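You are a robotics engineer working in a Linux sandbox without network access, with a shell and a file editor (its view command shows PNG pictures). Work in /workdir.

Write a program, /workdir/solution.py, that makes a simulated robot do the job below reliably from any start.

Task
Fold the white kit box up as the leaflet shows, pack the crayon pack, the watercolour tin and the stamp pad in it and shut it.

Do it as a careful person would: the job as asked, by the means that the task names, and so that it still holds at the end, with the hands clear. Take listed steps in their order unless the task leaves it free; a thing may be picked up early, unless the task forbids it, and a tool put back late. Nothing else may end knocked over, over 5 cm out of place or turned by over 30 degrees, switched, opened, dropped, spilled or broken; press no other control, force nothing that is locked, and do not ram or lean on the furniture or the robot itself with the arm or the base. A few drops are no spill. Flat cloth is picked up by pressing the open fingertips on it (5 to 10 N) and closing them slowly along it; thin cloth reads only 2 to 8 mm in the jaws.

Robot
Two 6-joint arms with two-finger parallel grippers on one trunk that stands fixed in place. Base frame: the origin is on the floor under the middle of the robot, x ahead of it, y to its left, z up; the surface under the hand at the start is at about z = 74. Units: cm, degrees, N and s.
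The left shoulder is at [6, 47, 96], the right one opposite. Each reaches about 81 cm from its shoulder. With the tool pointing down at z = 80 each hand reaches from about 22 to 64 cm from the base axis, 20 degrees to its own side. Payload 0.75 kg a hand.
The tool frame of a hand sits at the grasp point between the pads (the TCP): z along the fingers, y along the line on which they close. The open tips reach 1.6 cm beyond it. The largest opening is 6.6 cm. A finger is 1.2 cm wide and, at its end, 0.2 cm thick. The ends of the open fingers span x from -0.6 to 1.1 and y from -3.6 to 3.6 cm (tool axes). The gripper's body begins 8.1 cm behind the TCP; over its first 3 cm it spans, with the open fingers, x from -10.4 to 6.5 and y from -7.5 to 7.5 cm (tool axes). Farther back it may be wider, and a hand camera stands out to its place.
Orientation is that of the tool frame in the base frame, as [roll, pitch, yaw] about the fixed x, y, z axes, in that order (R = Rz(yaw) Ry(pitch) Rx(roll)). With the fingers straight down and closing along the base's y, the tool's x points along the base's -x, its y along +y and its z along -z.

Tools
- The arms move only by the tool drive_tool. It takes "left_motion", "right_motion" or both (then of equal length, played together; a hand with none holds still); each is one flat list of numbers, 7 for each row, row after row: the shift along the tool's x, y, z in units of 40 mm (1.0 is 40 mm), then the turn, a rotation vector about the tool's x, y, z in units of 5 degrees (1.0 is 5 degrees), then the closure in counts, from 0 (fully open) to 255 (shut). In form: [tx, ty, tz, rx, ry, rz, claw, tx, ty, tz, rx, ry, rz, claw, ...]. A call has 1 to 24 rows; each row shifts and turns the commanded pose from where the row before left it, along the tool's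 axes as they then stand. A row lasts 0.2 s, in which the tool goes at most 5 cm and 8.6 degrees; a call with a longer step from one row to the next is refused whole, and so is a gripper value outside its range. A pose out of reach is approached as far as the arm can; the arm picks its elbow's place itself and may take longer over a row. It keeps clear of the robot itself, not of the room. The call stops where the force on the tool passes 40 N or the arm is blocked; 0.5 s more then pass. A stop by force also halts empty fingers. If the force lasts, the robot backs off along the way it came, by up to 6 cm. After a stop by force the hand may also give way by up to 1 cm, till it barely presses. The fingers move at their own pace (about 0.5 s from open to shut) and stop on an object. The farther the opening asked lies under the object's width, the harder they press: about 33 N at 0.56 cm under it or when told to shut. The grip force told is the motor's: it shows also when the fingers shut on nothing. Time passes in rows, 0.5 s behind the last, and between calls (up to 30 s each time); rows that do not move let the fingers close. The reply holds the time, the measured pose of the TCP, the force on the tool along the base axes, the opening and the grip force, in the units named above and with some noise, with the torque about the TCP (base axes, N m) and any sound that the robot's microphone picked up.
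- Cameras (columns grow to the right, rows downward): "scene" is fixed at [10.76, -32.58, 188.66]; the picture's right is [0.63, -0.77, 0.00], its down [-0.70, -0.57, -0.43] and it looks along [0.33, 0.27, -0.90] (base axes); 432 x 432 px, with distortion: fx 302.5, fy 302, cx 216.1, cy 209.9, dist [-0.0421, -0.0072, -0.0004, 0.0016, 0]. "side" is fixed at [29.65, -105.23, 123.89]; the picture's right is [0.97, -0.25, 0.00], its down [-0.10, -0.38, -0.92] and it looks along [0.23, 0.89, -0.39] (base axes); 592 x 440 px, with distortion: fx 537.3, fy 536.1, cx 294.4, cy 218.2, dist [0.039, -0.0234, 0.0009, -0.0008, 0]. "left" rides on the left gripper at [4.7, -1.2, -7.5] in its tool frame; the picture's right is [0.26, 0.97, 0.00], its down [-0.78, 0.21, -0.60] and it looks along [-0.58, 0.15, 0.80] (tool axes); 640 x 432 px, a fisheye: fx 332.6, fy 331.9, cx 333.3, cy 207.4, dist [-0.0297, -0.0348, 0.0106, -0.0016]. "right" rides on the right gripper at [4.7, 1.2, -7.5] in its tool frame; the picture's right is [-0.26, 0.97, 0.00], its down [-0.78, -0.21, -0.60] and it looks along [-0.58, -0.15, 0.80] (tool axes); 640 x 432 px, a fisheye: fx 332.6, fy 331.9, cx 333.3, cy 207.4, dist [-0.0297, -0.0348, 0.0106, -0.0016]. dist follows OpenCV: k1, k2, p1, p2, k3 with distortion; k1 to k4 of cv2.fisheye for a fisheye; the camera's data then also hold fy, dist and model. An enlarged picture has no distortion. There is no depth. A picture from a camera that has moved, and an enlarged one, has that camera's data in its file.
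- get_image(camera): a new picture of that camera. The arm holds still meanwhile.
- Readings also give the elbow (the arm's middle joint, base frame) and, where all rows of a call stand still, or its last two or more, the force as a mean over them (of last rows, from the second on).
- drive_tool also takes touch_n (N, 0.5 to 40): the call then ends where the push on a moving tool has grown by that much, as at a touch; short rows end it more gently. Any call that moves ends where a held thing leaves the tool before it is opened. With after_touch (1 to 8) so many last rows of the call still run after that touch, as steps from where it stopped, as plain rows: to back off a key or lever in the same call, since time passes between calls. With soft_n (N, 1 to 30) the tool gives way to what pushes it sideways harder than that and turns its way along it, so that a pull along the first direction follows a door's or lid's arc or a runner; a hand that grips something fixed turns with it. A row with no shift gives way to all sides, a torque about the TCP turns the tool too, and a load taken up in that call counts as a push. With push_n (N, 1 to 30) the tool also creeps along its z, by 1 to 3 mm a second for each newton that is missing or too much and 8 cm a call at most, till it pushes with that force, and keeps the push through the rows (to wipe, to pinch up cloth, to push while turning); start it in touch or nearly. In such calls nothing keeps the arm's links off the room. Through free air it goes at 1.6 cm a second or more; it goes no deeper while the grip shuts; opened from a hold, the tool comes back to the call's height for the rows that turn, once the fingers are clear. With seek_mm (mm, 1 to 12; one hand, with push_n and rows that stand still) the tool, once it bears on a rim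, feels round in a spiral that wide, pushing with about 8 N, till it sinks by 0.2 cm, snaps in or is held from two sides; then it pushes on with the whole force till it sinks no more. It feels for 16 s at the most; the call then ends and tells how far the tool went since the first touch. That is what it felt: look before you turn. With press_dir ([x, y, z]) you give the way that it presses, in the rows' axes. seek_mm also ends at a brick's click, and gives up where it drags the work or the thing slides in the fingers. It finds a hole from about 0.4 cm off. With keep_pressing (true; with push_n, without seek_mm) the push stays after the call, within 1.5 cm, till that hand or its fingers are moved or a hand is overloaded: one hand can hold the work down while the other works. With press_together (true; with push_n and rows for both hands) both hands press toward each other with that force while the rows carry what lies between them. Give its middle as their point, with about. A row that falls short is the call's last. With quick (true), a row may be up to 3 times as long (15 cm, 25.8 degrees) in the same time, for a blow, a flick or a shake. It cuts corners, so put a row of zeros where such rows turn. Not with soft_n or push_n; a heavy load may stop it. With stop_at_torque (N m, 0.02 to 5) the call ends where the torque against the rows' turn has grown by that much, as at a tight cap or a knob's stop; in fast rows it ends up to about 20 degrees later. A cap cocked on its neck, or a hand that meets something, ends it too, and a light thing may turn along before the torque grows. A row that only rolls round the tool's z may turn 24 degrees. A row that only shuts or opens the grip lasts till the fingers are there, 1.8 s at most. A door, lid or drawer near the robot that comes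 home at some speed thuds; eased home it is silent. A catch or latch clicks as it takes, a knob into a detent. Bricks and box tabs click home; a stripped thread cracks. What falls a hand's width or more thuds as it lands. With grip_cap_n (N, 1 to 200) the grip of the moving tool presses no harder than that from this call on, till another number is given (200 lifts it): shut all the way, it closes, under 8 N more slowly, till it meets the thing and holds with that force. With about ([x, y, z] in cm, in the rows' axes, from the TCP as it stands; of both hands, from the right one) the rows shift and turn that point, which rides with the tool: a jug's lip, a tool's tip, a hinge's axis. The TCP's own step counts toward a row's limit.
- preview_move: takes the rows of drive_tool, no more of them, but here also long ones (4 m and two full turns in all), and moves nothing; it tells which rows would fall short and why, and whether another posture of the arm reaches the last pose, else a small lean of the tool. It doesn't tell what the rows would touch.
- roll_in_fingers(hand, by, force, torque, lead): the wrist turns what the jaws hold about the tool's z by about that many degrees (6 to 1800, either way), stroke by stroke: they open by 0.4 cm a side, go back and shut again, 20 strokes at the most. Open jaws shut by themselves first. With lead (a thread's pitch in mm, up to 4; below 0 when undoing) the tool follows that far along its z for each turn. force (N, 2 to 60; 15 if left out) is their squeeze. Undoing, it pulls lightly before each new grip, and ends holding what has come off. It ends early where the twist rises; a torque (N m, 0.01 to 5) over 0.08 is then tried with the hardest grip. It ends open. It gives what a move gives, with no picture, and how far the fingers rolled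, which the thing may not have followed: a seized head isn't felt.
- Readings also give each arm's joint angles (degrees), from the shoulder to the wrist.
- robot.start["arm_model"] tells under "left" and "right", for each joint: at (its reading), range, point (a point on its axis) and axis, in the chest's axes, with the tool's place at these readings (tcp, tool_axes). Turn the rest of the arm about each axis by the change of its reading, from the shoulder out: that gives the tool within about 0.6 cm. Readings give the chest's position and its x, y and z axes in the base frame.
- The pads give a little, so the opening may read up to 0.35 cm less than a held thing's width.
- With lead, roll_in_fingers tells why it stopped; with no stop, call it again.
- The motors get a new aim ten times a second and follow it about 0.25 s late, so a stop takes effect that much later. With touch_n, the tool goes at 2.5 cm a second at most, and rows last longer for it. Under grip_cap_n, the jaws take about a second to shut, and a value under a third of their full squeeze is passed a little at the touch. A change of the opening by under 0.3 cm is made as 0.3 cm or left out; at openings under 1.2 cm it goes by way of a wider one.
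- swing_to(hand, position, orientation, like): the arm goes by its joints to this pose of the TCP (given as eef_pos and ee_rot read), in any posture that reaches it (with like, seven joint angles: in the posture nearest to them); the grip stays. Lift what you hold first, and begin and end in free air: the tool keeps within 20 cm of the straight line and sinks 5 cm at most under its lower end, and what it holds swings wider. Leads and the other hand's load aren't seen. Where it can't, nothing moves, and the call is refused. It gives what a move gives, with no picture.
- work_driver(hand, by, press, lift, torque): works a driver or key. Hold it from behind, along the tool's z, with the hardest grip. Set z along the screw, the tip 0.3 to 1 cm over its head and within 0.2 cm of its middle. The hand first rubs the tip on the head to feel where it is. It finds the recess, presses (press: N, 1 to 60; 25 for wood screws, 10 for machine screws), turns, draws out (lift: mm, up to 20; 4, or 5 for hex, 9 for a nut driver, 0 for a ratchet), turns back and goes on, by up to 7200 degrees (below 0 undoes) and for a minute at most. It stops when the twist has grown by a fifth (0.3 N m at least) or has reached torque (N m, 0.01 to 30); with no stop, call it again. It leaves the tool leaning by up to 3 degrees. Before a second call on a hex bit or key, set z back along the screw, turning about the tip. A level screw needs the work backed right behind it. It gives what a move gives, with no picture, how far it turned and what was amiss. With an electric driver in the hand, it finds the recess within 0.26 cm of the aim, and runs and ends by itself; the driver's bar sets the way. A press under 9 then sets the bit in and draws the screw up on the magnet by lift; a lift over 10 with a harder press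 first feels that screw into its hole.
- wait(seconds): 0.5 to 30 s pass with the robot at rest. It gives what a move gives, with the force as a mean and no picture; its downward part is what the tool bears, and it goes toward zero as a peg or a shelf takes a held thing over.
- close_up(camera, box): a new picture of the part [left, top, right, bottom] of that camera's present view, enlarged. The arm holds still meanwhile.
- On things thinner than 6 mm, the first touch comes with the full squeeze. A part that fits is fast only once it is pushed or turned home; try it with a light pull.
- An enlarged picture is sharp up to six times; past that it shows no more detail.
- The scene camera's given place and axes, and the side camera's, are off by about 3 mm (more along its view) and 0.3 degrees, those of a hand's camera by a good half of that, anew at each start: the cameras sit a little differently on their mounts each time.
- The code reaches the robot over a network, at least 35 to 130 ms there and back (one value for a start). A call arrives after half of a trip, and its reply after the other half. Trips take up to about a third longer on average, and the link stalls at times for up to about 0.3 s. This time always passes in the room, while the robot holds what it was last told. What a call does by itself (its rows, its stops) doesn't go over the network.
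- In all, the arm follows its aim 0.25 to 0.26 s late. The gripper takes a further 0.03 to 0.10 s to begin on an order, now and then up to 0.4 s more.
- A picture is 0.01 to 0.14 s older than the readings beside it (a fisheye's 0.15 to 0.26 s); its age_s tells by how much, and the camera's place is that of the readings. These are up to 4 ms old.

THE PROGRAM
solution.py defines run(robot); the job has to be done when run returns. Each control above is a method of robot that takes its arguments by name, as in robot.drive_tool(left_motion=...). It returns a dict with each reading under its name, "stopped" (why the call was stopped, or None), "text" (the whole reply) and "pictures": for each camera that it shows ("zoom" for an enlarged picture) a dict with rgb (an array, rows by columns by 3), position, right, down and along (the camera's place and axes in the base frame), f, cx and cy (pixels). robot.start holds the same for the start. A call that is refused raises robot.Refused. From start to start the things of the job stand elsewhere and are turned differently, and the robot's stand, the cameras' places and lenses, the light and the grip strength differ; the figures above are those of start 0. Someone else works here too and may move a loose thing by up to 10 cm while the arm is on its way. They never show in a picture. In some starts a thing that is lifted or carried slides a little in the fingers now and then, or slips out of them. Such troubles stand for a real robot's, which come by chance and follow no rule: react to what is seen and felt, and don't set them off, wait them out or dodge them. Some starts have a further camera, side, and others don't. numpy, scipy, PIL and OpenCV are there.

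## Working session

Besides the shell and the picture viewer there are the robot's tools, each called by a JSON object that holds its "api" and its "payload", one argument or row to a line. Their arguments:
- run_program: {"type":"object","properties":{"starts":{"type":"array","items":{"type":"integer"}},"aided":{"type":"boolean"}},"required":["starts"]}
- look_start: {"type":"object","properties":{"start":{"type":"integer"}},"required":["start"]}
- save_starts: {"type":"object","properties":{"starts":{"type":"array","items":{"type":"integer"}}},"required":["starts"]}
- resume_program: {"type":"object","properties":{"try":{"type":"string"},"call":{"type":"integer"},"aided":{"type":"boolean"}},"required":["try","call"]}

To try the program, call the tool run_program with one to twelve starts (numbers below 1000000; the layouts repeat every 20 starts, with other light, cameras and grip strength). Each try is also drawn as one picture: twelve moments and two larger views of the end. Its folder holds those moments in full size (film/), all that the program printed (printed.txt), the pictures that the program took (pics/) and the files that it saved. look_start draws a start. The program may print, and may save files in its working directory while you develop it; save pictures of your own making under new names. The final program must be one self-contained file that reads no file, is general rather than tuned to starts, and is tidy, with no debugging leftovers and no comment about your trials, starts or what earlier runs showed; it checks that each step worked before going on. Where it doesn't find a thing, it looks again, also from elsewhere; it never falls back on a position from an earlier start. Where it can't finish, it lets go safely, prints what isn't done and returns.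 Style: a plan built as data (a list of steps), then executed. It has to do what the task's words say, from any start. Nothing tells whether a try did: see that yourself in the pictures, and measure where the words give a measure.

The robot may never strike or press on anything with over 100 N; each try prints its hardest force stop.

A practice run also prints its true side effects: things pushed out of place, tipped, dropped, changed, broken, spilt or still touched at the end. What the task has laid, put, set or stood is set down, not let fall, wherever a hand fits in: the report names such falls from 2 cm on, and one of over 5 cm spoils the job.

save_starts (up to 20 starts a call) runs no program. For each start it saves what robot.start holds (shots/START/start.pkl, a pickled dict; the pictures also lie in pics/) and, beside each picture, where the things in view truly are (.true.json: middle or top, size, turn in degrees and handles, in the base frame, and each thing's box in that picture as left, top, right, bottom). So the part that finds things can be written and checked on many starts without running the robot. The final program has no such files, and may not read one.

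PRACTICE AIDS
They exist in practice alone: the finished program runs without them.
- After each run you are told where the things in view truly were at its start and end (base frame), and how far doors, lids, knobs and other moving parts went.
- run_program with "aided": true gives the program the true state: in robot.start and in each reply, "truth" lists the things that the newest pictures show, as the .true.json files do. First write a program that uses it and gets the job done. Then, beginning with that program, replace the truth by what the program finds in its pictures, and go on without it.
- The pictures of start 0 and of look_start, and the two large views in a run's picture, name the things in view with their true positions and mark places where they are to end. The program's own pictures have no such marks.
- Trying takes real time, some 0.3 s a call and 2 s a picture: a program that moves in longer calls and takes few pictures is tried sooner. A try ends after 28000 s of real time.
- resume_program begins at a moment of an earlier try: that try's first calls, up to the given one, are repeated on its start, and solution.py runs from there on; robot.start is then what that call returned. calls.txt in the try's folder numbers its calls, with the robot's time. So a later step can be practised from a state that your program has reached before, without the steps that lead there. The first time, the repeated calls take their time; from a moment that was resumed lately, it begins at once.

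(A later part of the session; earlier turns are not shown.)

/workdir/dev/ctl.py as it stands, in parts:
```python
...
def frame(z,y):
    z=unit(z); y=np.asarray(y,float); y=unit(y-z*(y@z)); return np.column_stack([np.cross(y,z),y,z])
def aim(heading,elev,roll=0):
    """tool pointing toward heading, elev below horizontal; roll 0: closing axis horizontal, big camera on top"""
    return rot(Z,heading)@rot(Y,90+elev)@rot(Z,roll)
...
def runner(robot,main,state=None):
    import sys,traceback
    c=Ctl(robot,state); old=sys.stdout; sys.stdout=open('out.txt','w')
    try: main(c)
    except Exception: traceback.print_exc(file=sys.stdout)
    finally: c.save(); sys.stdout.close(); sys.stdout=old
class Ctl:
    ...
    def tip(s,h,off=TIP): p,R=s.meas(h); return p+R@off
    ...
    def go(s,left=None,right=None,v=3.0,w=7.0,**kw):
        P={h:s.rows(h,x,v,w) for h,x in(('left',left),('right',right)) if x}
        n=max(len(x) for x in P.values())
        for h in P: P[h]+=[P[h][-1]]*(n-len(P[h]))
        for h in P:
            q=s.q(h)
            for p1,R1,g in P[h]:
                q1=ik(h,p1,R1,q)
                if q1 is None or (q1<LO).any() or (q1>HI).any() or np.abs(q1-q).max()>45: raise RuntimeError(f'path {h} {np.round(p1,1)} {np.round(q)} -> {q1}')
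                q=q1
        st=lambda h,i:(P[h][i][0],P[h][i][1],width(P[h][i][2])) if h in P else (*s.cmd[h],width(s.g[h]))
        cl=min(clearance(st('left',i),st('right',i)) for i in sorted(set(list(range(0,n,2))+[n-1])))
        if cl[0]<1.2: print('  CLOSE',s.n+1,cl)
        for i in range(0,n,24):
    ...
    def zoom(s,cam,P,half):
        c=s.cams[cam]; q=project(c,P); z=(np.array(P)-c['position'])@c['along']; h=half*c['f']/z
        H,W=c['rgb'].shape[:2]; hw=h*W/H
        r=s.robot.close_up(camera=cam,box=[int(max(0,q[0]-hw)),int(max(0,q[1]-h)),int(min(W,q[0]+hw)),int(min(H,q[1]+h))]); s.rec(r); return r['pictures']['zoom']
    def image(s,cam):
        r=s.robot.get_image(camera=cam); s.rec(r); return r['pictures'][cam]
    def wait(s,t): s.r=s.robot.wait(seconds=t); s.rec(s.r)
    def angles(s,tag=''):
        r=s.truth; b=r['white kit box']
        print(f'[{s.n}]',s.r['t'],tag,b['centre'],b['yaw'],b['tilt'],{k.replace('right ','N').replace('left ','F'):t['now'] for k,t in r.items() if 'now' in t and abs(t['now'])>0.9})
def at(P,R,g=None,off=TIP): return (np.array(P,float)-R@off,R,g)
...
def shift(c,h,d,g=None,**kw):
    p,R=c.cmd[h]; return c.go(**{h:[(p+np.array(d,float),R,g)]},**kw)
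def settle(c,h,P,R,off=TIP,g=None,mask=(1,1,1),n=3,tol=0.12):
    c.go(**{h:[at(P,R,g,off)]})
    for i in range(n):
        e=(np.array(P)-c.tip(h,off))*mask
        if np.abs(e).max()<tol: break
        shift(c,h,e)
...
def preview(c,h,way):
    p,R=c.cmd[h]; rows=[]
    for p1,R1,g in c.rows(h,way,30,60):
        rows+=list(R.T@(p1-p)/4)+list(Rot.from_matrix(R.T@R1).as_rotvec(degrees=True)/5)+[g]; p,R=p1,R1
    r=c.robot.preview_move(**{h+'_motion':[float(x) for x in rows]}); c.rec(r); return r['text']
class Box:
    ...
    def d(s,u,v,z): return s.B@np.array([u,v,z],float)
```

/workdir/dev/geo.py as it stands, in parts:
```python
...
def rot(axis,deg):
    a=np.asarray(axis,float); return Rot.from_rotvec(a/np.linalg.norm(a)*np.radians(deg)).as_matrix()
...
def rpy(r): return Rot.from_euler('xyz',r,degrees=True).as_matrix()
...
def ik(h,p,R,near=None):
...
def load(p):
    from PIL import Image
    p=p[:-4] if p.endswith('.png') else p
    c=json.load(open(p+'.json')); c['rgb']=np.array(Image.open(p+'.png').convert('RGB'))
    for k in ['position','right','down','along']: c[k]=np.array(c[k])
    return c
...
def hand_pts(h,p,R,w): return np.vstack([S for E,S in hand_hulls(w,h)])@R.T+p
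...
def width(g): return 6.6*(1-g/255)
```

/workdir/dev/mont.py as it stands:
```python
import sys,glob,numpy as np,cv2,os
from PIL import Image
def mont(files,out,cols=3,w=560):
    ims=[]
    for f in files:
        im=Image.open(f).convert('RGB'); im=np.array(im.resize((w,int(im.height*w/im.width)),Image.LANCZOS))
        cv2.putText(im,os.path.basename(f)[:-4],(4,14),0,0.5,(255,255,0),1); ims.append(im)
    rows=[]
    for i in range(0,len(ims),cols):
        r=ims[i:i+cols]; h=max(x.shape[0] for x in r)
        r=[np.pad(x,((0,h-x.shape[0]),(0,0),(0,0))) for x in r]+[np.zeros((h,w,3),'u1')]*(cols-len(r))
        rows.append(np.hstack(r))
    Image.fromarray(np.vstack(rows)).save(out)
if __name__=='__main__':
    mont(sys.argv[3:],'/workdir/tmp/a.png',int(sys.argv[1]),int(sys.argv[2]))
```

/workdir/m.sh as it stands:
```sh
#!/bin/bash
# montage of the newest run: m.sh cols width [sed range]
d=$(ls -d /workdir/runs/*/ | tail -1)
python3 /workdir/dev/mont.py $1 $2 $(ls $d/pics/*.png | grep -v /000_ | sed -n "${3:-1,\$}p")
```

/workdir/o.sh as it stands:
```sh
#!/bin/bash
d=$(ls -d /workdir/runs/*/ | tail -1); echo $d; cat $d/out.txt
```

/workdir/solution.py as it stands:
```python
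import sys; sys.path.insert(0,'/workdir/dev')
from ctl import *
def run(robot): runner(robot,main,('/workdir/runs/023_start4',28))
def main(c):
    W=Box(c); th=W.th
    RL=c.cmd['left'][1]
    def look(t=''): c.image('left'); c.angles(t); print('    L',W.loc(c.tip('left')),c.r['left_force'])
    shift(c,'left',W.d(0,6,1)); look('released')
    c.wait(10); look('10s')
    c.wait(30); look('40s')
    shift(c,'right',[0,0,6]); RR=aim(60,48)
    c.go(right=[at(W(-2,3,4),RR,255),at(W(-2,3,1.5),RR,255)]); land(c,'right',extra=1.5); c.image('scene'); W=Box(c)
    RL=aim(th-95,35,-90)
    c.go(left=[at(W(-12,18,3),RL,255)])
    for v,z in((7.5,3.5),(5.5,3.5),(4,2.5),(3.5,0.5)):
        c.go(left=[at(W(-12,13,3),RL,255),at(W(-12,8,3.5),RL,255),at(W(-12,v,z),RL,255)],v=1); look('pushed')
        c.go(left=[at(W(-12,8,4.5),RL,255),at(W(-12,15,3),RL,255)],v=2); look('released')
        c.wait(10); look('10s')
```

```bash
cd /workdir && ./o.sh && ./m.sh 4 400 1,16
```

```text
/workdir/runs/024_start4/
[30] 30.1 released [39.9, -0.4, 74.1] -155.0 0 {'Nfront ear': 32.6, 'Nside': 1.1}
    L [-14.51  11.19   4.55] [3.4, -7.0, -4.9]
[32] 40.9 10s [39.9, -0.4, 74.1] -155.0 0 {'Nfront ear': 32.6, 'Nside': 1.1}
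    L [-14.47  11.31   4.72] [1.9, -3.9, -4.5]
[34] 71.7 40s [39.9, -0.3, 74.1] -155.0 0 {'Nfront ear': 32.6, 'Nside': 1.1}
    L [-14.45  11.31   5.06] [0.5, -1.1, -2.8]
Traceback (most recent call last):
  File "/workdir/dev/ctl.py", line 14, in runner
    try: main(c)
         ~~~~^^^
  File "solution.py", line 12, in main
    c.go(right=[at(W(-2,3,4),RR,255),at(W(-2,3,1.5),RR,255)]); land(c,'right',extra=1.5); c.image('scene'); W=Box(c)
    ~~~~^^^^^^^^^^^^^^^^^^^^^^^^^^^^^^^^^^^^^^^^^^^^^^^^^^^^^
  File "/workdir/dev/ctl.py", line 52, in go
    if q1 is None or (q1<LO).any() or (q1>HI).any() or np.abs(q1-q).max()>45: raise RuntimeError(f'path {h} {np.round(p1,1)} {np.round(q)} -> {q1}')
                                                                              ^^^^^^^^^^^^^^^^^^^^^^^^^^^^^^^^^^^^^^^^^^^^^^^^^^^^^^^^^^^^^^^^^^^^^^
RuntimeError: path right [36.4  0.7 76.9] [ 57.  37. 100.  71.   2. -74.] -> [  56.74614865   40.64008582   99.72540366  136.79909844    3.18044267 -139.26241485]
```

View /workdir/tmp/a.png

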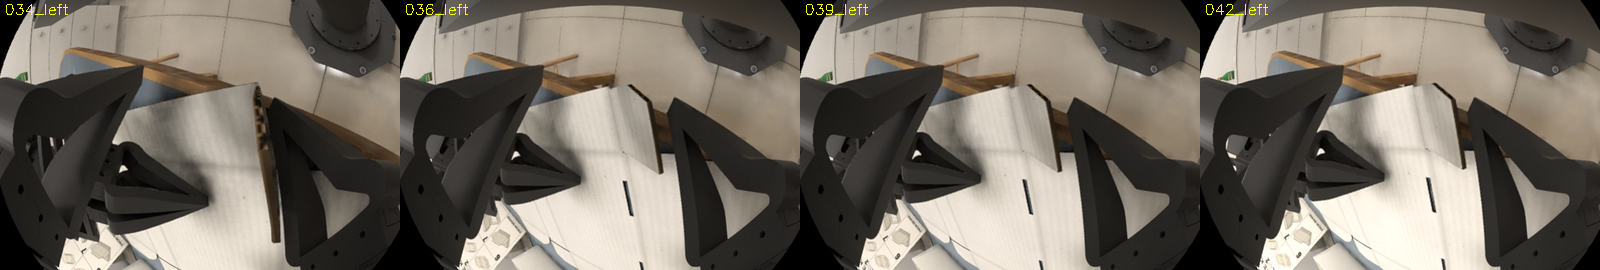

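```bash
cd /workdir && tail -3 runs/024_start4/calls.txt; sed -i "s#('/workdir/runs/023_start4',28)#('/workdir/runs/024_start4',30)#" solution.py && python3 - <<'EOF'
s=open('solution.py').read()
s=s.replace("""    shift(c,'left',W.d(0,6,1)); look('released')
    c.wait(10); look('10s')
    c.wait(30); look('40s')
""","").replace("RR=aim(60,48)","RR=aim(60,58)").replace("        c.wait(10); look('10s')\n","").replace("W(-2,3,4)","W(-3,2,6)").replace("W(-2,3,1.5)","W(-3,2,1.5)").replace("extra=1.5","extra=1.0")
open('solution.py','w').write(s)
EOF
```

```text
33 71.7 s wait
34 71.8 s get_image
35 72.9 s drive_tool
```

{"api": "resume_program", "payload": {
  "try": "runs/024_start4",
  "call": 30,
  "aided": true
}}

```text
start 4: the program ran to its end; ended at 31 s after 1 calls; force stops 0; side effects: none; picture: runs/025_start4/film.png
truly, at the start (base frame, cm): white kit box middle [39.1, -1.5, 74.1], turned -159.0 degrees; crayon pack middle [36.7, 34.2, 75.4], turned -100.0 degrees; white kit box inside top [39.1, -1.6, 74.3], turned -159.0 degrees; watercolour tin middle [45.7, 32.1, 75.4], turned -105.0 degrees; stamp pad middle [54.6, 29.9, 75.5], turned -99.0 degrees; white kit box right front ear middle [24.0, 4.3, 74.1], turned to -0.0 degrees (shut 90.0, open 0.0); white kit box right side middle [27.8, -5.8, 74.1], turned to 0.0 degrees (shut 90.0, open 0.0); white kit box front wall middle [35.2, 8.6, 74.1], turned to -0.0 degrees (shut 90.0, open 0.0); white kit box wall top middle [34.2, 11.4, 74.1], turned to -0.0 degrees (shut 90.0, open 0.0); white kit box inner wall middle [33.1, 14.2, 74.1], turned to -0.0 degrees (shut 90.0, open 0.0); white kit box right back ear middle [31.6, -15.8, 74.1], turned to 0.0 degrees (shut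 90.0, open 0.0); white kit box back wall middle [42.9, -11.6, 74.1], turned to -0.0 degrees (shut 90.0, open 0.0); white kit box left front ear middle [46.5, 12.9, 74.1], turned to -0.0 degrees (shut 90.0, open 0.0); white kit box left side middle [50.3, 2.8, 74.1], turned to 0.0 degrees (shut 90.0, open 0.0); goods board middle [45.7, 32.1, 74.3], turned -103.0 degrees; white kit box left back ear middle [54.2, -7.2, 74.1], turned to 0.0 degrees (shut 90.0, open 0.0)
truly, at the end (base frame, cm): white kit box middle [39.5, -0.7, 74.2], turned -154.0 degrees; crayon pack middle [36.7, 34.2, 75.4], turned -100.0 degrees; white kit box inside top [39.6, -0.8, 74.3], turned -154.0 degrees; watercolour tin middle [45.7, 32.1, 75.4], turned -105.0 degrees; stamp pad middle [54.6, 29.9, 75.5], turned -99.0 degrees; white kit box right front ear middle [24.2, 3.4, 75.8], turned to 32.5 degrees (shut 90.0, open 0.0); white kit box right side middle [28.7, -5.9, 74.2], turned to 1.1 degrees (shut 90.0, open 0.0); white kit box front wall middle [34.8, 9.1, 74.2], turned to 0.0 degrees (shut 90.0, open 0.0); white kit box right back ear middle [33.4, -15.6, 74.2], turned to 0.0 degrees (shut 90.0, open 0.0); white kit box wall top middle [33.5, 11.8, 74.2], turned to -0.1 degrees (shut 90.0, open 0.0); white kit box inner wall middle [32.2, 14.4, 74.1], turned to 0.1 degrees (shut 90.0, open 0.0); white kit box back wall middle [44.3, -10.4, 74.2], turned to -0.0 degrees (shut 90.0, open 0.0); white kit box left side middle [50.4, 4.6, 74.2], turned to 0.0 degrees (shut 90.0, open 0.0); white kit box left front ear middle [45.7, 14.3, 74.2], turned to 0.0 degrees (shut 90.0, open 0.0); white kit box right lid wing middle [39.0, -24.8, 74.2], turned to 0.0 degrees (shut 90.0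, open 0.0); white kit box left back ear middle [55.1, -5.1, 74.2], turned to 0.0 degrees (shut 90.0, open 0.0)
truly, parts that move: white kit box right front ear turns from 90 (shut) to 0 (open) degrees: -0 at the start, -0 to 65.8 on the way, 32.5 at the end; white kit box right side turns from 90 (shut) to 0 (open) degrees: 0 at the start, 0 to 6.4 on the way, 1.1 at the end; white kit box front wall turns from 90 (shut) to 0 (open) degrees: -0 at the start, -0 to -0 on the way, 0 at the end; white kit box wall top turns from 90 (shut) to 0 (open) degrees: -0 at the start, -0.1 to -0 on the way, -0.1 at the end; white kit box inner wall turns from 90 (shut) to 0 (open) degrees: -0 at the start, -0 to 0.1 on the way, 0.1 at the end; white kit box right back ear turns from 90 (shut) to 0 (open) degrees: 0 at the start, 0 to 0 on the way, 0 at the end; white kit box back wall turns from 90 (shut) to 0 (open) degrees: -0 at the start, -0 to -0 on the way, -0 at the end; white kit box left front ear turns from 90 (shut) to 0 (open) degrees: -0 at the start, -0 to -0 on the way, 0 at the end
```

```bash
cd /workdir && ./o.sh && ./m.sh 4 400 1,16
```

```text
/workdir/runs/025_start4/
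Traceback (most recent call last):
  File "/workdir/dev/ctl.py", line 14, in runner
    try: main(c)
         ~~~~^^^
  File "solution.py", line 9, in main
    c.go(right=[at(W(-3,2,6),RR,255),at(W(-3,2,1.5),RR,255)]); land(c,'right',extra=1.0); c.image('scene'); W=Box(c)
    ~~~~^^^^^^^^^^^^^^^^^^^^^^^^^^^^^^^^^^^^^^^^^^^^^^^^^^^^^
  File "/workdir/dev/ctl.py", line 52, in go
    if q1 is None or (q1<LO).any() or (q1>HI).any() or np.abs(q1-q).max()>45: raise RuntimeError(f'path {h} {np.round(p1,1)} {np.round(q)} -> {q1}')
                                                                              ^^^^^^^^^^^^^^^^^^^^^^^^^^^^^^^^^^^^^^^^^^^^^^^^^^^^^^^^^^^^^^^^^^^^^^
RuntimeError: path right [35.  -1.4 81.1] [ 54.  31. 108.  68.  11. -81.] -> [ 55.39867694  32.09820935 101.934272    27.79141816  12.44942329 -34.92291323]
```

View /workdir/tmp/a.png

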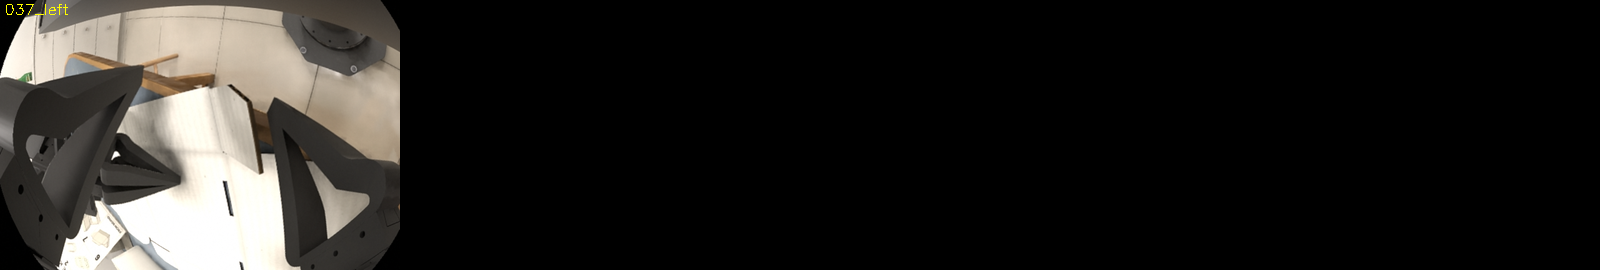

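```bash
cd /workdir && python3 - <<'EOF'
s=open('dev/ctl.py').read()
s=s.replace("""        for h in P:
            q=s.q(h)
            for p1,R1,g in P[h]:""","""        for it in range(4):
            bad=set()
            for h in P:
                q=s.q(h)
                for i,(p1,R1,g) in enumerate(P[h]):
                    q1=ik(h,p1,R1,q)
                    if q1 is None: break
                    if np.abs(q1-q).max()>20 and i: bad.add(i)
                    q=q1
            if not bad: break
            for h in P:
                for i in sorted(bad,reverse=True):
                    a,b=P[h][i-1],P[h][i]
                    P[h].insert(i,((a[0]+b[0])/2,a[1]@Rot.from_rotvec(Rot.from_matrix(a[1].T@b[1]).as_rotvec()/2).as_matrix(),b[2]))
            n=len(P[h])
        for h in P:
            q=s.q(h)
            for p1,R1,g in P[h]:""")
open('dev/ctl.py','w').write(s)
EOF
cat > dev/dry.py <<'EOF'
"""offline dry run of solution.py: python3 dev/dry.py START | RUNDIR CALL"""
import sys,os,pickle,json,importlib.util
sys.path.insert(0,'/workdir/dev'); from ctl import *
class Fake:
    class Refused(Exception): pass
    def __init__(s):
        if len(sys.argv)>2:
            d=pickle.load(open(sys.argv[1]+'/log.pkl','rb')); e=[x for x in d['log'] if x['n']<=int(sys.argv[2])][-1]
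            s.start=dict([x for x in d['log'] if x['n']<=int(sys.argv[2]) and 'left_eef_pos' in x['r']][-1]['r']); s.start['pictures']=d['cams']; s.cmd=dict(e['cmd'])
        else:
            s.start=pickle.load(open(f'/workdir/shots/{sys.argv[1]}/start.pkl','rb'))
            s.start['truth']=json.load(open(f'/workdir/shots/{sys.argv[1]}/pics/000_scene.true.json'))
            s.cmd={h:(np.array(s.start[h+'_eef_pos']),rpy(s.start[h+'_ee_rot'])) for h in('left','right')}
        s.r={k:v for k,v in s.start.items() if k!='truth'}; s.r['text']=''; s.r['stopped']=None
    def drive_tool(s,**k):
        r=dict(s.r)
        for h in('left','right'):
            if h+'_motion' not in k: continue
            p,R=s.cmd[h]; q=np.array(r[h+'_joint angles'])[[0,1,3,4,5,6]]
            for row in np.reshape(k[h+'_motion'],(-1,7)):
                assert np.linalg.norm(row[:3])<=1.25 and np.linalg.norm(row[3:6])<=1.72,row
                p=p+R@row[:3]*4; R=R@Rot.from_rotvec(row[3:6]*5,degrees=True).as_matrix(); q=ik(h,p,R,q); g=row[6]
            s.cmd[h]=(p,R); low=hand_pts(h,p,R,width(g))[:,2].min(); up=max(0,74.2-low)
            r[h+'_eef_pos']=list(p+Z*up); r[h+'_ee_rot']=list(Rot.from_matrix(R).as_euler('xyz',degrees=True)); r[h+'_force']=[0,0,10*(up>0)]
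            r[h+'_joint angles']=list(np.insert(q,2,0)); r[h+'_width']=width(g)
        s.r=r; return r
    def close_up(s,**k): return {'pictures':{'zoom':None}}
    def get_image(s,camera): return {'pictures':{camera:None}}
    def wait(s,**k): return s.r
f=Fake(); spec=importlib.util.spec_from_file_location('sol','/workdir/solution.py'); m=importlib.util.module_from_spec(spec); spec.loader.exec_module(m)
os.chdir('/workdir/tmp'); m.run(f)
t=open('out.txt').read()
print(t if os.environ.get('V') else '\n'.join(l[:200] for l in t.split('\n') if re.search('CLOSE|Error|solution.py',l)) or 'dry ok')
EOF
sed -i 's/RR=aim(60,58)/RR=aim(75,50)/' solution.py; python3 dev/dry.py /workdir/runs/024_start4 30
```

```text
dry ok
```

{"api": "resume_program", "payload": {
  "try": "runs/024_start4",
  "call": 30,
  "aided": true
}}

```text
start 4: the program ran to its end; ended at 60 s after 27 calls; force stops 0; side effects: kit box is still touched; picture: runs/026_start4/film.png
truly, at the start (base frame, cm): white kit box middle [39.1, -1.5, 74.1], turned -159.0 degrees; crayon pack middle [36.7, 34.2, 75.4], turned -100.0 degrees; white kit box inside top [39.1, -1.6, 74.3], turned -159.0 degrees; watercolour tin middle [45.7, 32.1, 75.4], turned -105.0 degrees; stamp pad middle [54.6, 29.9, 75.5], turned -99.0 degrees; white kit box right front ear middle [24.0, 4.3, 74.1], turned to -0.0 degrees (shut 90.0, open 0.0); white kit box right side middle [27.8, -5.8, 74.1], turned to 0.0 degrees (shut 90.0, open 0.0); white kit box front wall middle [35.2, 8.6, 74.1], turned to -0.0 degrees (shut 90.0, open 0.0); white kit box wall top middle [34.2, 11.4, 74.1], turned to -0.0 degrees (shut 90.0, open 0.0); white kit box inner wall middle [33.1, 14.2, 74.1], turned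 to -0.0 degrees (shut 90.0, open 0.0); white kit box right back ear middle [31.6, -15.8, 74.1], turned to 0.0 degrees (shut 90.0, open 0.0); white kit box back wall middle [42.9, -11.6, 74.1], turned to -0.0 degrees (shut 90.0, open 0.0); white kit box left front ear middle [46.5, 12.9, 74.1], turned to -0.0 degrees (shut 90.0, open 0.0); white kit box left side middle [50.3, 2.8, 74.1], turned to 0.0 degrees (shut 90.0, open 0.0); goods board middle [45.7, 32.1, 74.3], turned -103.0 degrees; white kit box left back ear middle [54.2, -7.2, 74.1], turned to 0.0 degrees (shut 90.0, open 0.0)
truly, at the end (base frame, cm): white kit box middle [39.4, 0.0, 74.2], turned -160.0 degrees; crayon pack middle [36.7, 34.2, 75.4], turned -100.0 degrees; white kit box inside top [39.4, -0.1, 74.3], turned -160.0 degrees; watercolour tin middle [45.7, 32.1, 75.4], turned -105.0 degrees; stamp pad middle [54.6, 29.9, 75.5], turned -99.0 degrees; white kit box right front ear middle [24.5, 5.7, 75.4], turned to 24.5 degrees (shut 90.0, open 0.0); white kit box right side middle [28.1, -4.1, 74.2], turned to 1.0 degrees (shut 90.0, open 0.0); white kit box front wall middle [35.6, 10.2, 74.2], turned to 0.0 degrees (shut 90.0, open 0.0); white kit box wall top middle [34.6, 13.0, 74.2], turned to -0.1 degrees (shut 90.0, open 0.0); white kit box back wall middle [43.1, -10.1, 74.1], turned to -0.0 degrees (shut 90.0, open 0.0); white kit box inner wall middle [33.6, 15.8, 74.2], turned to 0.1 degrees (shut 90.0, open 0.0); white kit box right back ear middle [31.8, -14.2, 74.2], turned to 0.0 degrees (shut 90.0, open 0.0); white kit box left side middle [50.7, 4.2, 74.2], turned to 0.0 degrees (shut 90.0, open 0.0); white kit box left front ear middle [47.0, 14.3, 74.2], turned to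 0.0 degrees (shut 90.0, open 0.0); white kit box left back ear middle [54.4, -5.9, 74.2], turned to 0.0 degrees (shut 90.0, open 0.0); white kit box lid middle [46.7, -19.8, 74.1], turned to 0.0 degrees (shut 90.0, open 0.0)
truly, parts that move: white kit box right front ear turns from 90 (shut) to 0 (open) degrees: -0 at the start, -0 to 65.8 on the way, 24.5 at the end; white kit box right side turns from 90 (shut) to 0 (open) degrees: 0 at the start, 0 to 6.4 on the way, 1 at the end; white kit box front wall turns from 90 (shut) to 0 (open) degrees: -0 at the start, -0 to -0 on the way, 0 at the end; white kit box wall top turns from 90 (shut) to 0 (open) degrees: -0 at the start, -0.1 to -0 on the way, -0.1 at the end; white kit box inner wall turns from 90 (shut) to 0 (open) degrees: -0 at the start, -0 to 0.1 on the way, 0.1 at the end; white kit box right back ear turns from 90 (shut) to 0 (open) degrees: 0 at the start, 0 to 0 on the way, 0 at the end; white kit box back wall turns from 90 (shut) to 0 (open) degrees: -0 at the start, -0 to -0 on the way, -0 at the end; white kit box left front ear turns from 90 (shut) to 0 (open) degrees: -0 at the start, -0 to -0 on the way, 0 at the end
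```

```bash
cd /workdir && ./o.sh && ./m.sh 4 400 3,16
```

```text
/workdir/runs/026_start4/
  land right [2.15 1.95 1.67 1.5  1.2  1.15 1.14] [-3.1, -5.3, 7.7]
  STOP stopped in row 5 (left hand): the held thing left the tool; the commanded pose is now the measured one
  TXT left hand out of reach, approached as far as the arm can: row 4 (row 4: the arm would meet the robot's body; short by 0.3 cm and 1.0 degrees)
  TXT left hand out of reach, approached as far as the arm can: row 2 (row 2: the arm would meet the robot's body; short by 0.8 cm and 2.0 degrees)
[43] 42.0 pushed [39.4, 0.0, 74.1] -160.0 0 {'Nfront ear': 32.7, 'Nside': 1.3}
    L [-12.3   14.4    3.44] [-1.3, 5.3, 3.9]
  TXT left hand out of reach, approached as far as the arm can: row 2 (row 2: the arm would meet the robot's body; short by 0.3 cm and 0.0 degrees)
[45] 43.2 released [39.4, 0.0, 74.1] -160.0 0 {'Nfront ear': 32.7, 'Nside': 1.3}
    L [-11.86  16.13   3.47] [6.0, -7.3, -7.1]
[47] 46.3 pushed [39.4, 0.0, 74.1] -160.0 0 {'Nfront ear': 32.7, 'Nside': 1.3}
    L [-13.73   7.03   4.05] [-2.6, 6.0, 3.7]
[49] 48.3 released [39.4, 0.0, 74.1] -160.0 0 {'Nfront ear': 24.5, 'Nside': 1.0}
    L [-11.95  16.01   3.28] [5.5, -7.1, -5.7]
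[51] 51.8 pushed [39.4, 0.0, 74.1] -160.0 0 {'Nfront ear': 24.5, 'Nside': 1.0}
    L [-13.98   5.65   2.95] [-2.3, 6.0, 2.2]
[53] 54.0 released [39.4, 0.0, 74.1] -160.0 0 {'Nfront ear': 24.5, 'Nside': 1.0}
    L [-11.94  15.95   3.35] [6.7, -7.5, -5.4]
  TXT left hand out of reach, approached as far as the arm can: row 11 (row 11: the arm would meet the robot's body; short by 0.3 cm and 0.0 degrees)
[55] 57.0 pushed [39.4, 0.0, 74.2] -160.0 0 {'Nfront ear': 24.5, 'Nside': 1.0}
    L [-13.5    7.5    2.84] [-2.6, 5.8, 3.8]
  TXT left hand out of reach, approached as far as the arm can: row 8 (row 8: the arm would meet the robot's body; short by 1.8 cm and 0.0 degrees)
[57] 59.5 released [39.4, 0.0, 74.2] -160.0 0 {'Nfront ear': 24.5, 'Nside': 1.0}
    L [-11.81  16.69   5.64] [7.1, -9.5, -6.0]
```

View /workdir/tmp/a.png

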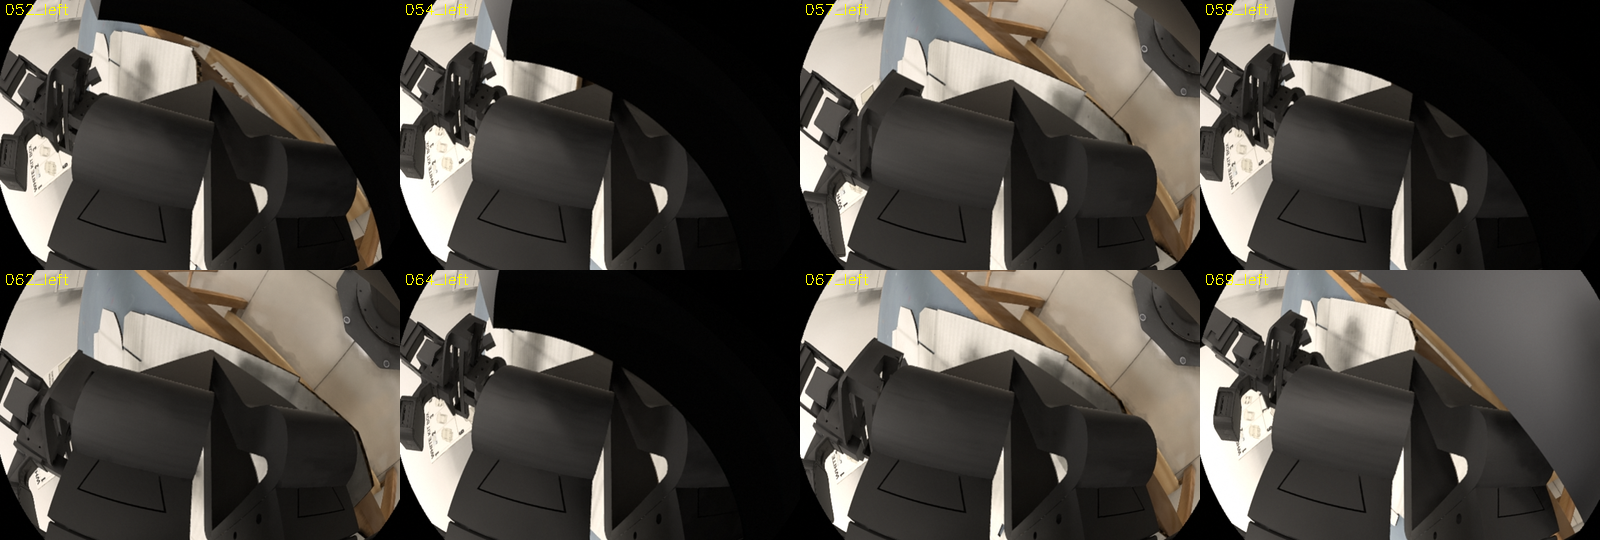

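```bash
cd /workdir
cat >> dev/ctl.py <<'EOF'
def grip_frame(h,z,n,cam=None):
    """tool along z, closing along n; big camera (-x) toward cam"""
    R=frame(z,n)
    if cam is not None and -R[:,0]@cam<0: R=R@rot(Z,180)
    return R
def lowest(h,p,R,g): return round(hand_pts(h,p,R,width(g))[:,2].min()-74,1)
EOF
cat > solution.py <<'EOF'
import sys; sys.path.insert(0,'/workdir/dev')
from ctl import *
def run(robot): runner(robot,main)
def main(c):
    W=Box(c); th=W.th
    c.go(right=[at([30,-25,95],aim(60,70),0)])
    RL=aim(-108,45,-90); off=np.array([0.3,3.3,1.6])
    def sh(t=''): print(c.n,t,np.round(c.tip('left',off),1),c.r['left_force'],c.r['left_width'])
    c.go(left=[at([28,22,96],RL,0,off),at([23,10,79],RL,0,off)]); sh()
    settle(c,'left',np.array([22.9,9.3,73.0]),RL,off); sh()
    shift(c,'left',[-0.3,-3.2,0],v=0.7); sh()
    c.image('left'); c.angles()
    p,R=c.cmd['left']; t=p+R@off
    way=[]
    for f in np.linspace(0,1,7)[1:]:
        g=255*f; way.append(at(t+Z*3.5*f,aim(-108,45-10*f,-90),g,np.array([0.3,width(g)/2,1.6])))
    c.go(left=way,grip_cap_n=15); sh('pinched')
    c.image('left'); c.zoom('side',W(-8,0,3),14); c.angles()
    c.go(left=[at(t+[8,0,8],aim(-115,22,-90),255)],v=1.5); sh('carried')
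    c.image('left'); c.image('scene'); c.zoom('side',W(-2,0,3),16); c.angles()
    for k,t in c.truth.items(): print(k,t['centre'],t.get('tilt'))
EOF
python3 dev/dry.py 4
```

```text
Traceback (most recent call last):
  File "/workdir/dev/dry.py", line 31, in <module>
    os.chdir('/workdir/tmp'); m.run(f)
                              ~~~~~^^^
  File "/workdir/solution.py", line 3, in run
    def run(robot): runner(robot,main)
                    ~~~~~~^^^^^^^^^^^^
  File "/workdir/dev/ctl.py", line 13, in runner
    c=Ctl(robot,state); old=sys.stdout; sys.stdout=open('out.txt','w')
  File "/workdir/dev/ctl.py", line 25, in __init__
    s.see(robot.start)
    ~~~~~^^^^^^^^^^^^^
  File "/workdir/dev/ctl.py", line 27, in see
    for t in r.get('truth',[]) or []: s.truth[t['name'].replace('white kit box ','')]=t
                                              ~^^^^^^^^
TypeError: string indices must be integers, not 'str'
```

{"api": "run_program", "payload": {
  "starts": [4],
  "aided": true
}}

```text
start 4: the program ran to its end; ended at 16 s after 15 calls; force stops 0; side effects: none; picture: runs/027_start4/film.png
truly, at the start (base frame, cm): white kit box middle [39.1, -1.5, 74.1], turned -159.0 degrees; crayon pack middle [36.7, 34.2, 75.4], turned -100.0 degrees; white kit box inside top [39.1, -1.6, 74.3], turned -159.0 degrees; watercolour tin middle [45.7, 32.1, 75.4], turned -105.0 degrees; stamp pad middle [54.6, 29.9, 75.5], turned -99.0 degrees; white kit box right front ear middle [24.0, 4.3, 74.1], turned to -0.0 degrees (shut 90.0, open 0.0); white kit box right side middle [27.8, -5.8, 74.1], turned to 0.0 degrees (shut 90.0, open 0.0); white kit box front wall middle [35.2, 8.6, 74.1], turned to -0.0 degrees (shut 90.0, open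 0.0); white kit box wall top middle [34.2, 11.4, 74.1], turned to -0.0 degrees (shut 90.0, open 0.0); white kit box inner wall middle [33.1, 14.2, 74.1], turned to -0.0 degrees (shut 90.0, open 0.0); white kit box right back ear middle [31.6, -15.8, 74.1], turned to 0.0 degrees (shut 90.0, open 0.0); white kit box back wall middle [42.9, -11.6, 74.1], turned to -0.0 degrees (shut 90.0, open 0.0); white kit box left front ear middle [46.5, 12.9, 74.1], turned to -0.0 degrees (shut 90.0, open 0.0); white kit box left side middle [50.3, 2.8, 74.1], turned to 0.0 degrees (shut 90.0, open 0.0); goods board middle [45.7, 32.1, 74.3], turned -103.0 degrees; white kit box left back ear middle [54.2, -7.2, 74.1], turned to 0.0 degrees (shut 90.0, open 0.0)
truly, at the end (base frame, cm): white kit box middle [39.6, -1.6, 74.2], turned -159.0 degrees; crayon pack middle [36.7, 34.2, 75.4], turned -100.0 degrees; white kit box inside top [39.7, -1.8, 74.3], turned -159.0 degrees; watercolour tin middle [45.7, 32.1, 75.4], turned -105.0 degrees; stamp pad middle [54.6, 29.9, 75.5], turned -99.0 degrees; white kit box wall top middle [34.5, 11.2, 74.2], turned to 0.0 degrees (shut 90.0, open 0.0); white kit box inner wall middle [33.5, 13.9, 74.2], turned to -0.0 degrees (shut 90.0, open 0.0); white kit box front wall middle [35.6, 8.4, 74.2], turned to -0.0 degrees (shut 90.0, open 0.0); white kit box right front ear middle [24.5, 3.9, 74.2], turned to 0.0 degrees (shut 90.0, open 0.0); white kit box left front ear middle [46.9, 12.8, 74.2], turned to 0.0 degrees (shut 90.0, open 0.0); white kit box right side middle [28.4, -6.1, 74.2], turned to 0.1 degrees (shut 90.0, open 0.0); white kit box left side middle [50.8, 2.8, 74.2], turned to -0.0 degrees (shut 90.0, open 0.0); white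 kit box right lid wing middle [37.2, -25.6, 74.2], turned to 0.1 degrees (shut 90.0, open 0.0); white kit box right back ear middle [32.3, -16.1, 74.2], turned to 0.0 degrees (shut 90.0, open 0.0); goods board middle [45.7, 32.1, 74.3], turned -103.0 degrees; white kit box back wall middle [43.6, -11.7, 74.2], turned to -0.0 degrees (shut 90.0, open 0.0)
truly, parts that move: white kit box right front ear turns from 90 (shut) to 0 (open) degrees: -0 at the start, -0 to -0 on the way, 0 at the end; white kit box right side turns from 90 (shut) to 0 (open) degrees: 0 at the start, 0 to 0.1 on the way, 0.1 at the end; white kit box front wall turns from 90 (shut) to 0 (open) degrees: -0 at the start, -0 to -0 on the way, -0 at the end; white kit box wall top turns from 90 (shut) to 0 (open) degrees: -0 at the start, -0.2 to -0 on the way, 0 at the end; white kit box inner wall turns from 90 (shut) to 0 (open) degrees: -0 at the start, -0 to 0.1 on the way, -0 at the end; white kit box right back ear turns from 90 (shut) to 0 (open) degrees: 0 at the start, 0 to 0 on the way, 0 at the end; white kit box back wall turns from 90 (shut) to 0 (open) degrees: -0 at the start, -0 to -0 on the way, -0 at the end; white kit box left front ear turns from 90 (shut) to 0 (open) degrees: -0 at the start, -0 to -0 on the way, 0 at the end
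```

```bash
cd /workdir && ./o.sh && ./m.sh 3 500 1,16
```

```text
/workdir/runs/027_start4/
2  [23.2 10.5 78.8] [-3.8, 4.7, 2.3] 6.59
  TXT left hand out of reach, approached as far as the arm can: row 1 (row 1: the arm would meet the robot's body; short by 0.9 cm and 0.0 degrees)
  TXT left hand out of reach, approached as far as the arm can: row 1 (row 1: the arm would meet the robot's body; short by 1.1 cm and 0.0 degrees)
6  [23.6  8.6 73.9] [-1.7, 11.1, 32.6] 6.4
  TXT left hand out of reach, approached as far as the arm can: row 1 (row 1: the arm would meet the robot's body; short by 0.6 cm and 0.0 degrees)
7  [23.6  8.6 73.9] [-1.5, 11.6, 33.3] 6.37
[8] 11.4  [39.8, -2.3, 74.2] -158.0 0 {}
9 pinched [23.3 11.1 72.7] [1.4, -2.1, 2.3] 2.4
[11] 13.4  [39.6, -1.6, 74.2] -159.0 0 {}
12 carried [30.7 10.6 76.6] [-5.3, 1.8, 4.2] 0.0
[15] 15.8  [39.6, -1.6, 74.2] -159.0 0 {}
white kit box [39.6, -1.6, 74.2] 0
crayon pack [36.7, 34.2, 75.4] 0
Traceback (most recent call last):
  File "/workdir/dev/ctl.py", line 14, in runner
    try: main(c)
         ~~~~^^^
  File "solution.py", line 21, in main
    for k,t in c.truth.items(): print(k,t['centre'],t.get('tilt'))
                                        ~^^^^^^^^^^
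KeyError: 'centre'
```

View /workdir/tmp/a.png

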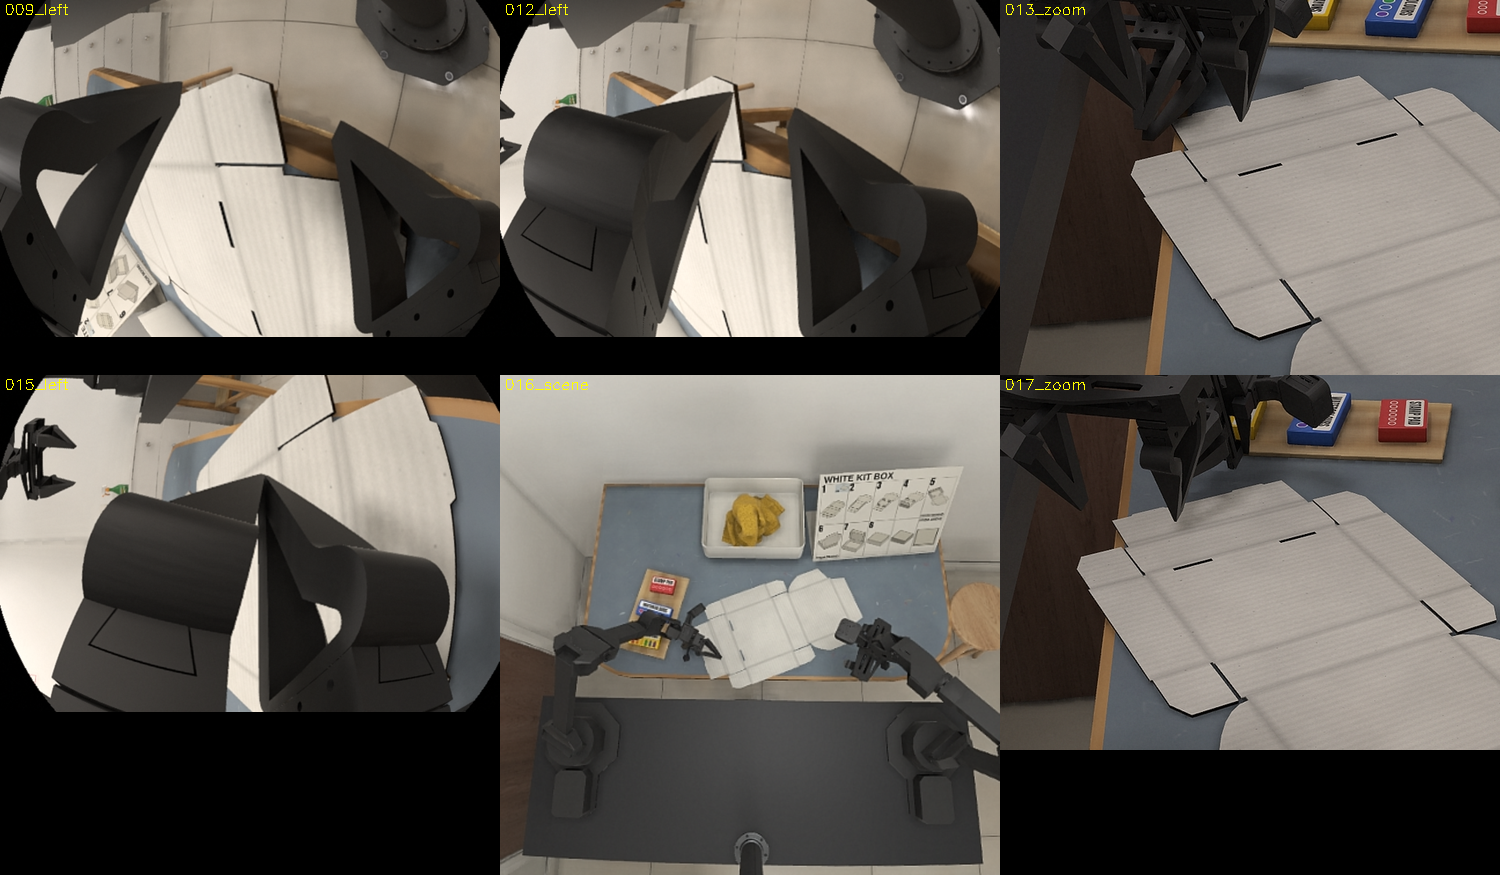

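```bash
cd /workdir && python3 - <<'EOF'
import json
t=json.load(open('shots/4/pics/000_scene.true.json')); print(type(t), list(t)[:5] if isinstance(t,dict) else '')
k=[k for k in t if isinstance(t[k],list)][0]; print(k,[x for x in t[k] if 'ear' in x['name']][0])
s=open('dev/dry.py').read().replace("000_scene.true.json'))","000_scene.true.json'))['%s']"%k); open('dev/dry.py','w').write(s)
EOF
cat > solution.py <<'EOF'
import sys; sys.path.insert(0,'/workdir/dev')
from ctl import *
def run(robot): runner(robot,main)
def main(c):
    c.go(right=[at([30,-35,95],aim(40,70),0)])
    out=[]
    for g in (0,140):
        c.go(left=[at([34,18,90],aim(-105,45,-90),g)])
        for hd in(-95,-110,-125,-140):
            for el in(30,45,60):
                for roll in(-90,-60,-120):
                    for z in (73,76):
                        R=aim(hd,el,roll); off=np.array([0.3,width(g)/2,1.6])
                        t=preview(c,'left',[at([34,9,z],R,g,off),at([16,9,z],R,g,off)])
                        out.append((g,hd,el,roll,z,t))
    pickle.dump(out,open('prev.pkl','wb'))
    for o in out[:4]: print(o)
EOF
```

```text
<class 'dict'> ['time_s', 'things']
things {'name': 'white kit box right front ear', 'centre': [24.0, 4.3, 74.1], 'handles': [[23.6, 6.6, 74.1]], 'moves': 'turns', 'axis': [0.93, 0.36, 0.0], 'pivot': [25.0, 1.5, 74.1], 'now': -0.0, 'shut_open': [90.0, 0.0], 'box': [196, 256, 216, 272]}
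```

{"api": "run_program", "payload": {
  "starts": [4]
}}

```text
start 4: the program ran to its end; ended at 30 s after 147 calls; force stops 0; side effects: none; picture: runs/028_start4/film.png
truly, at the start (base frame, cm): white kit box middle [39.1, -1.5, 74.1], turned -159.0 degrees; crayon pack middle [36.7, 34.2, 75.4], turned -100.0 degrees; white kit box inside top [39.1, -1.6, 74.3], turned -159.0 degrees; watercolour tin middle [45.7, 32.1, 75.4], turned -105.0 degrees; stamp pad middle [54.6, 29.9, 75.5], turned -99.0 degrees; white kit box right front ear middle [24.0, 4.3, 74.1], turned to -0.0 degrees (shut 90.0, open 0.0); white kit box right side middle [27.8, -5.8, 74.1], turned to 0.0 degrees (shut 90.0, open 0.0); white kit box front wall middle [35.2, 8.6, 74.1], turned to -0.0 degrees (shut 90.0, open 0.0); white kit box wall top middle [34.2, 11.4, 74.1], turned to -0.0 degrees (shut 90.0, open 0.0); white kit box inner wall middle [33.1, 14.2, 74.1], turned to -0.0 degrees (shut 90.0, open 0.0); white kit box right back ear middle [31.6, -15.8, 74.1], turned to 0.0 degrees (shut 90.0, open 0.0); white kit box back wall middle [42.9, -11.6, 74.1], turned to -0.0 degrees (shut 90.0, open 0.0); white kit box left front ear middle [46.5, 12.9, 74.1], turned to -0.0 degrees (shut 90.0, open 0.0); white kit box left side middle [50.3, 2.8, 74.1], turned to 0.0 degrees (shut 90.0, open 0.0); goods board middle [45.7, 32.1, 74.3], turned -103.0 degrees; white kit box left back ear middle [54.2, -7.2, 74.1], turned to 0.0 degrees (shut 90.0, open 0.0)
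truly, at the end (base frame, cm): white kit box middle [39.1, -1.5, 74.1], turned -159.0 degrees; crayon pack middle [36.7, 34.2, 75.4], turned -100.0 degrees; white kit box inside top [39.1, -1.6, 74.3], turned -159.0 degrees; watercolour tin middle [45.7, 32.1, 75.4], turned -105.0 degrees; stamp pad middle [54.6, 29.9, 75.5], turned -99.0 degrees; white kit box inner wall middle [33.1, 14.2, 74.1], turned to -0.0 degrees (shut 90.0, open 0.0); white kit box wall top middle [34.2, 11.4, 74.1], turned to -0.0 degrees (shut 90.0, open 0.0); white kit box front wall middle [35.2, 8.6, 74.1], turned to -0.0 degrees (shut 90.0, open 0.0); white kit box left front ear middle [46.5, 12.9, 74.1], turned to -0.0 degrees (shut 90.0, open 0.0); goods board middle [45.7, 32.1, 74.3], turned -103.0 degrees; white kit box right front ear middle [24.0, 4.3, 74.1], turned to -0.0 degrees (shut 90.0, open 0.0); white kit box right lid wing middle [36.4, -25.4, 74.1], turned to 0.0 degrees (shut 90.0, open 0.0); white kit box left side middle [50.3, 2.8, 74.1], turned to 0.0 degrees (shut 90.0, open 0.0); white kit box right back ear middle [31.6, -15.8, 74.1], turned to 0.0 degrees (shut 90.0, open 0.0); white kit box lid flap middle [50.1, -30.4, 74.1], turned to 0.0 degrees (shut 90.0, open 0.0); white kit box right side middle [27.8, -5.8, 74.1], turned to 0.0 degrees (shut 90.0, open 0.0)
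truly, parts that move: white kit box right front ear turns from 90 (shut) to 0 (open) degrees: -0 at the start, -0 to -0 on the way, -0 at the end; white kit box right side turns from 90 (shut) to 0 (open) degrees: 0 at the start, 0 to 0 on the way, 0 at the end; white kit box front wall turns from 90 (shut) to 0 (open) degrees: -0 at the start, -0 to -0 on the way, -0 at the end; white kit box wall top turns from 90 (shut) to 0 (open) degrees: -0 at the start, -0 to -0 on the way, -0 at the end; white kit box inner wall turns from 90 (shut) to 0 (open) degrees: -0 at the start, -0 to -0 on the way, -0 at the end; white kit box right back ear turns from 90 (shut) to 0 (open) degrees: 0 at the start, 0 to 0 on the way, 0 at the end; white kit box back wall turns from 90 (shut) to 0 (open) degrees: -0 at the start, -0 to -0 on the way, -0 at the end; white kit box left front ear turns from 90 (shut) to 0 (open) degrees: -0 at the start, -0 to -0 on the way, -0 at the end
```

```bash
cd /workdir && ./o.sh | cut -c1-700
```

```text
/workdir/runs/028_start4/
(0, -95, 30, -90, 73, "left hand would fall short: row 2 (row 2: the arm would meet the robot's body; short by 7.0 cm and 0.0 degrees; no clear posture reaches the last pose from here)")
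(0, -95, 30, -90, 76, "left hand would fall short: row 2 (row 2: the arm would meet the robot's body; short by 3.5 cm and 0.0 degrees; no clear posture reaches the last pose from here)")
(0, -95, 30, -60, 73, "left hand would fall short: row 2 (row 2: the arm would meet the robot's body; short by 8.3 cm and 0.0 degrees; no clear posture reaches the last pose from here)")
(0, -95, 30, -60, 76, "left hand would fall short: row 2 (row 2: the arm would meet the robot's body; short by 8.4 cm and 0.0 degrees; no clear posture reaches the last pose from here)")
```

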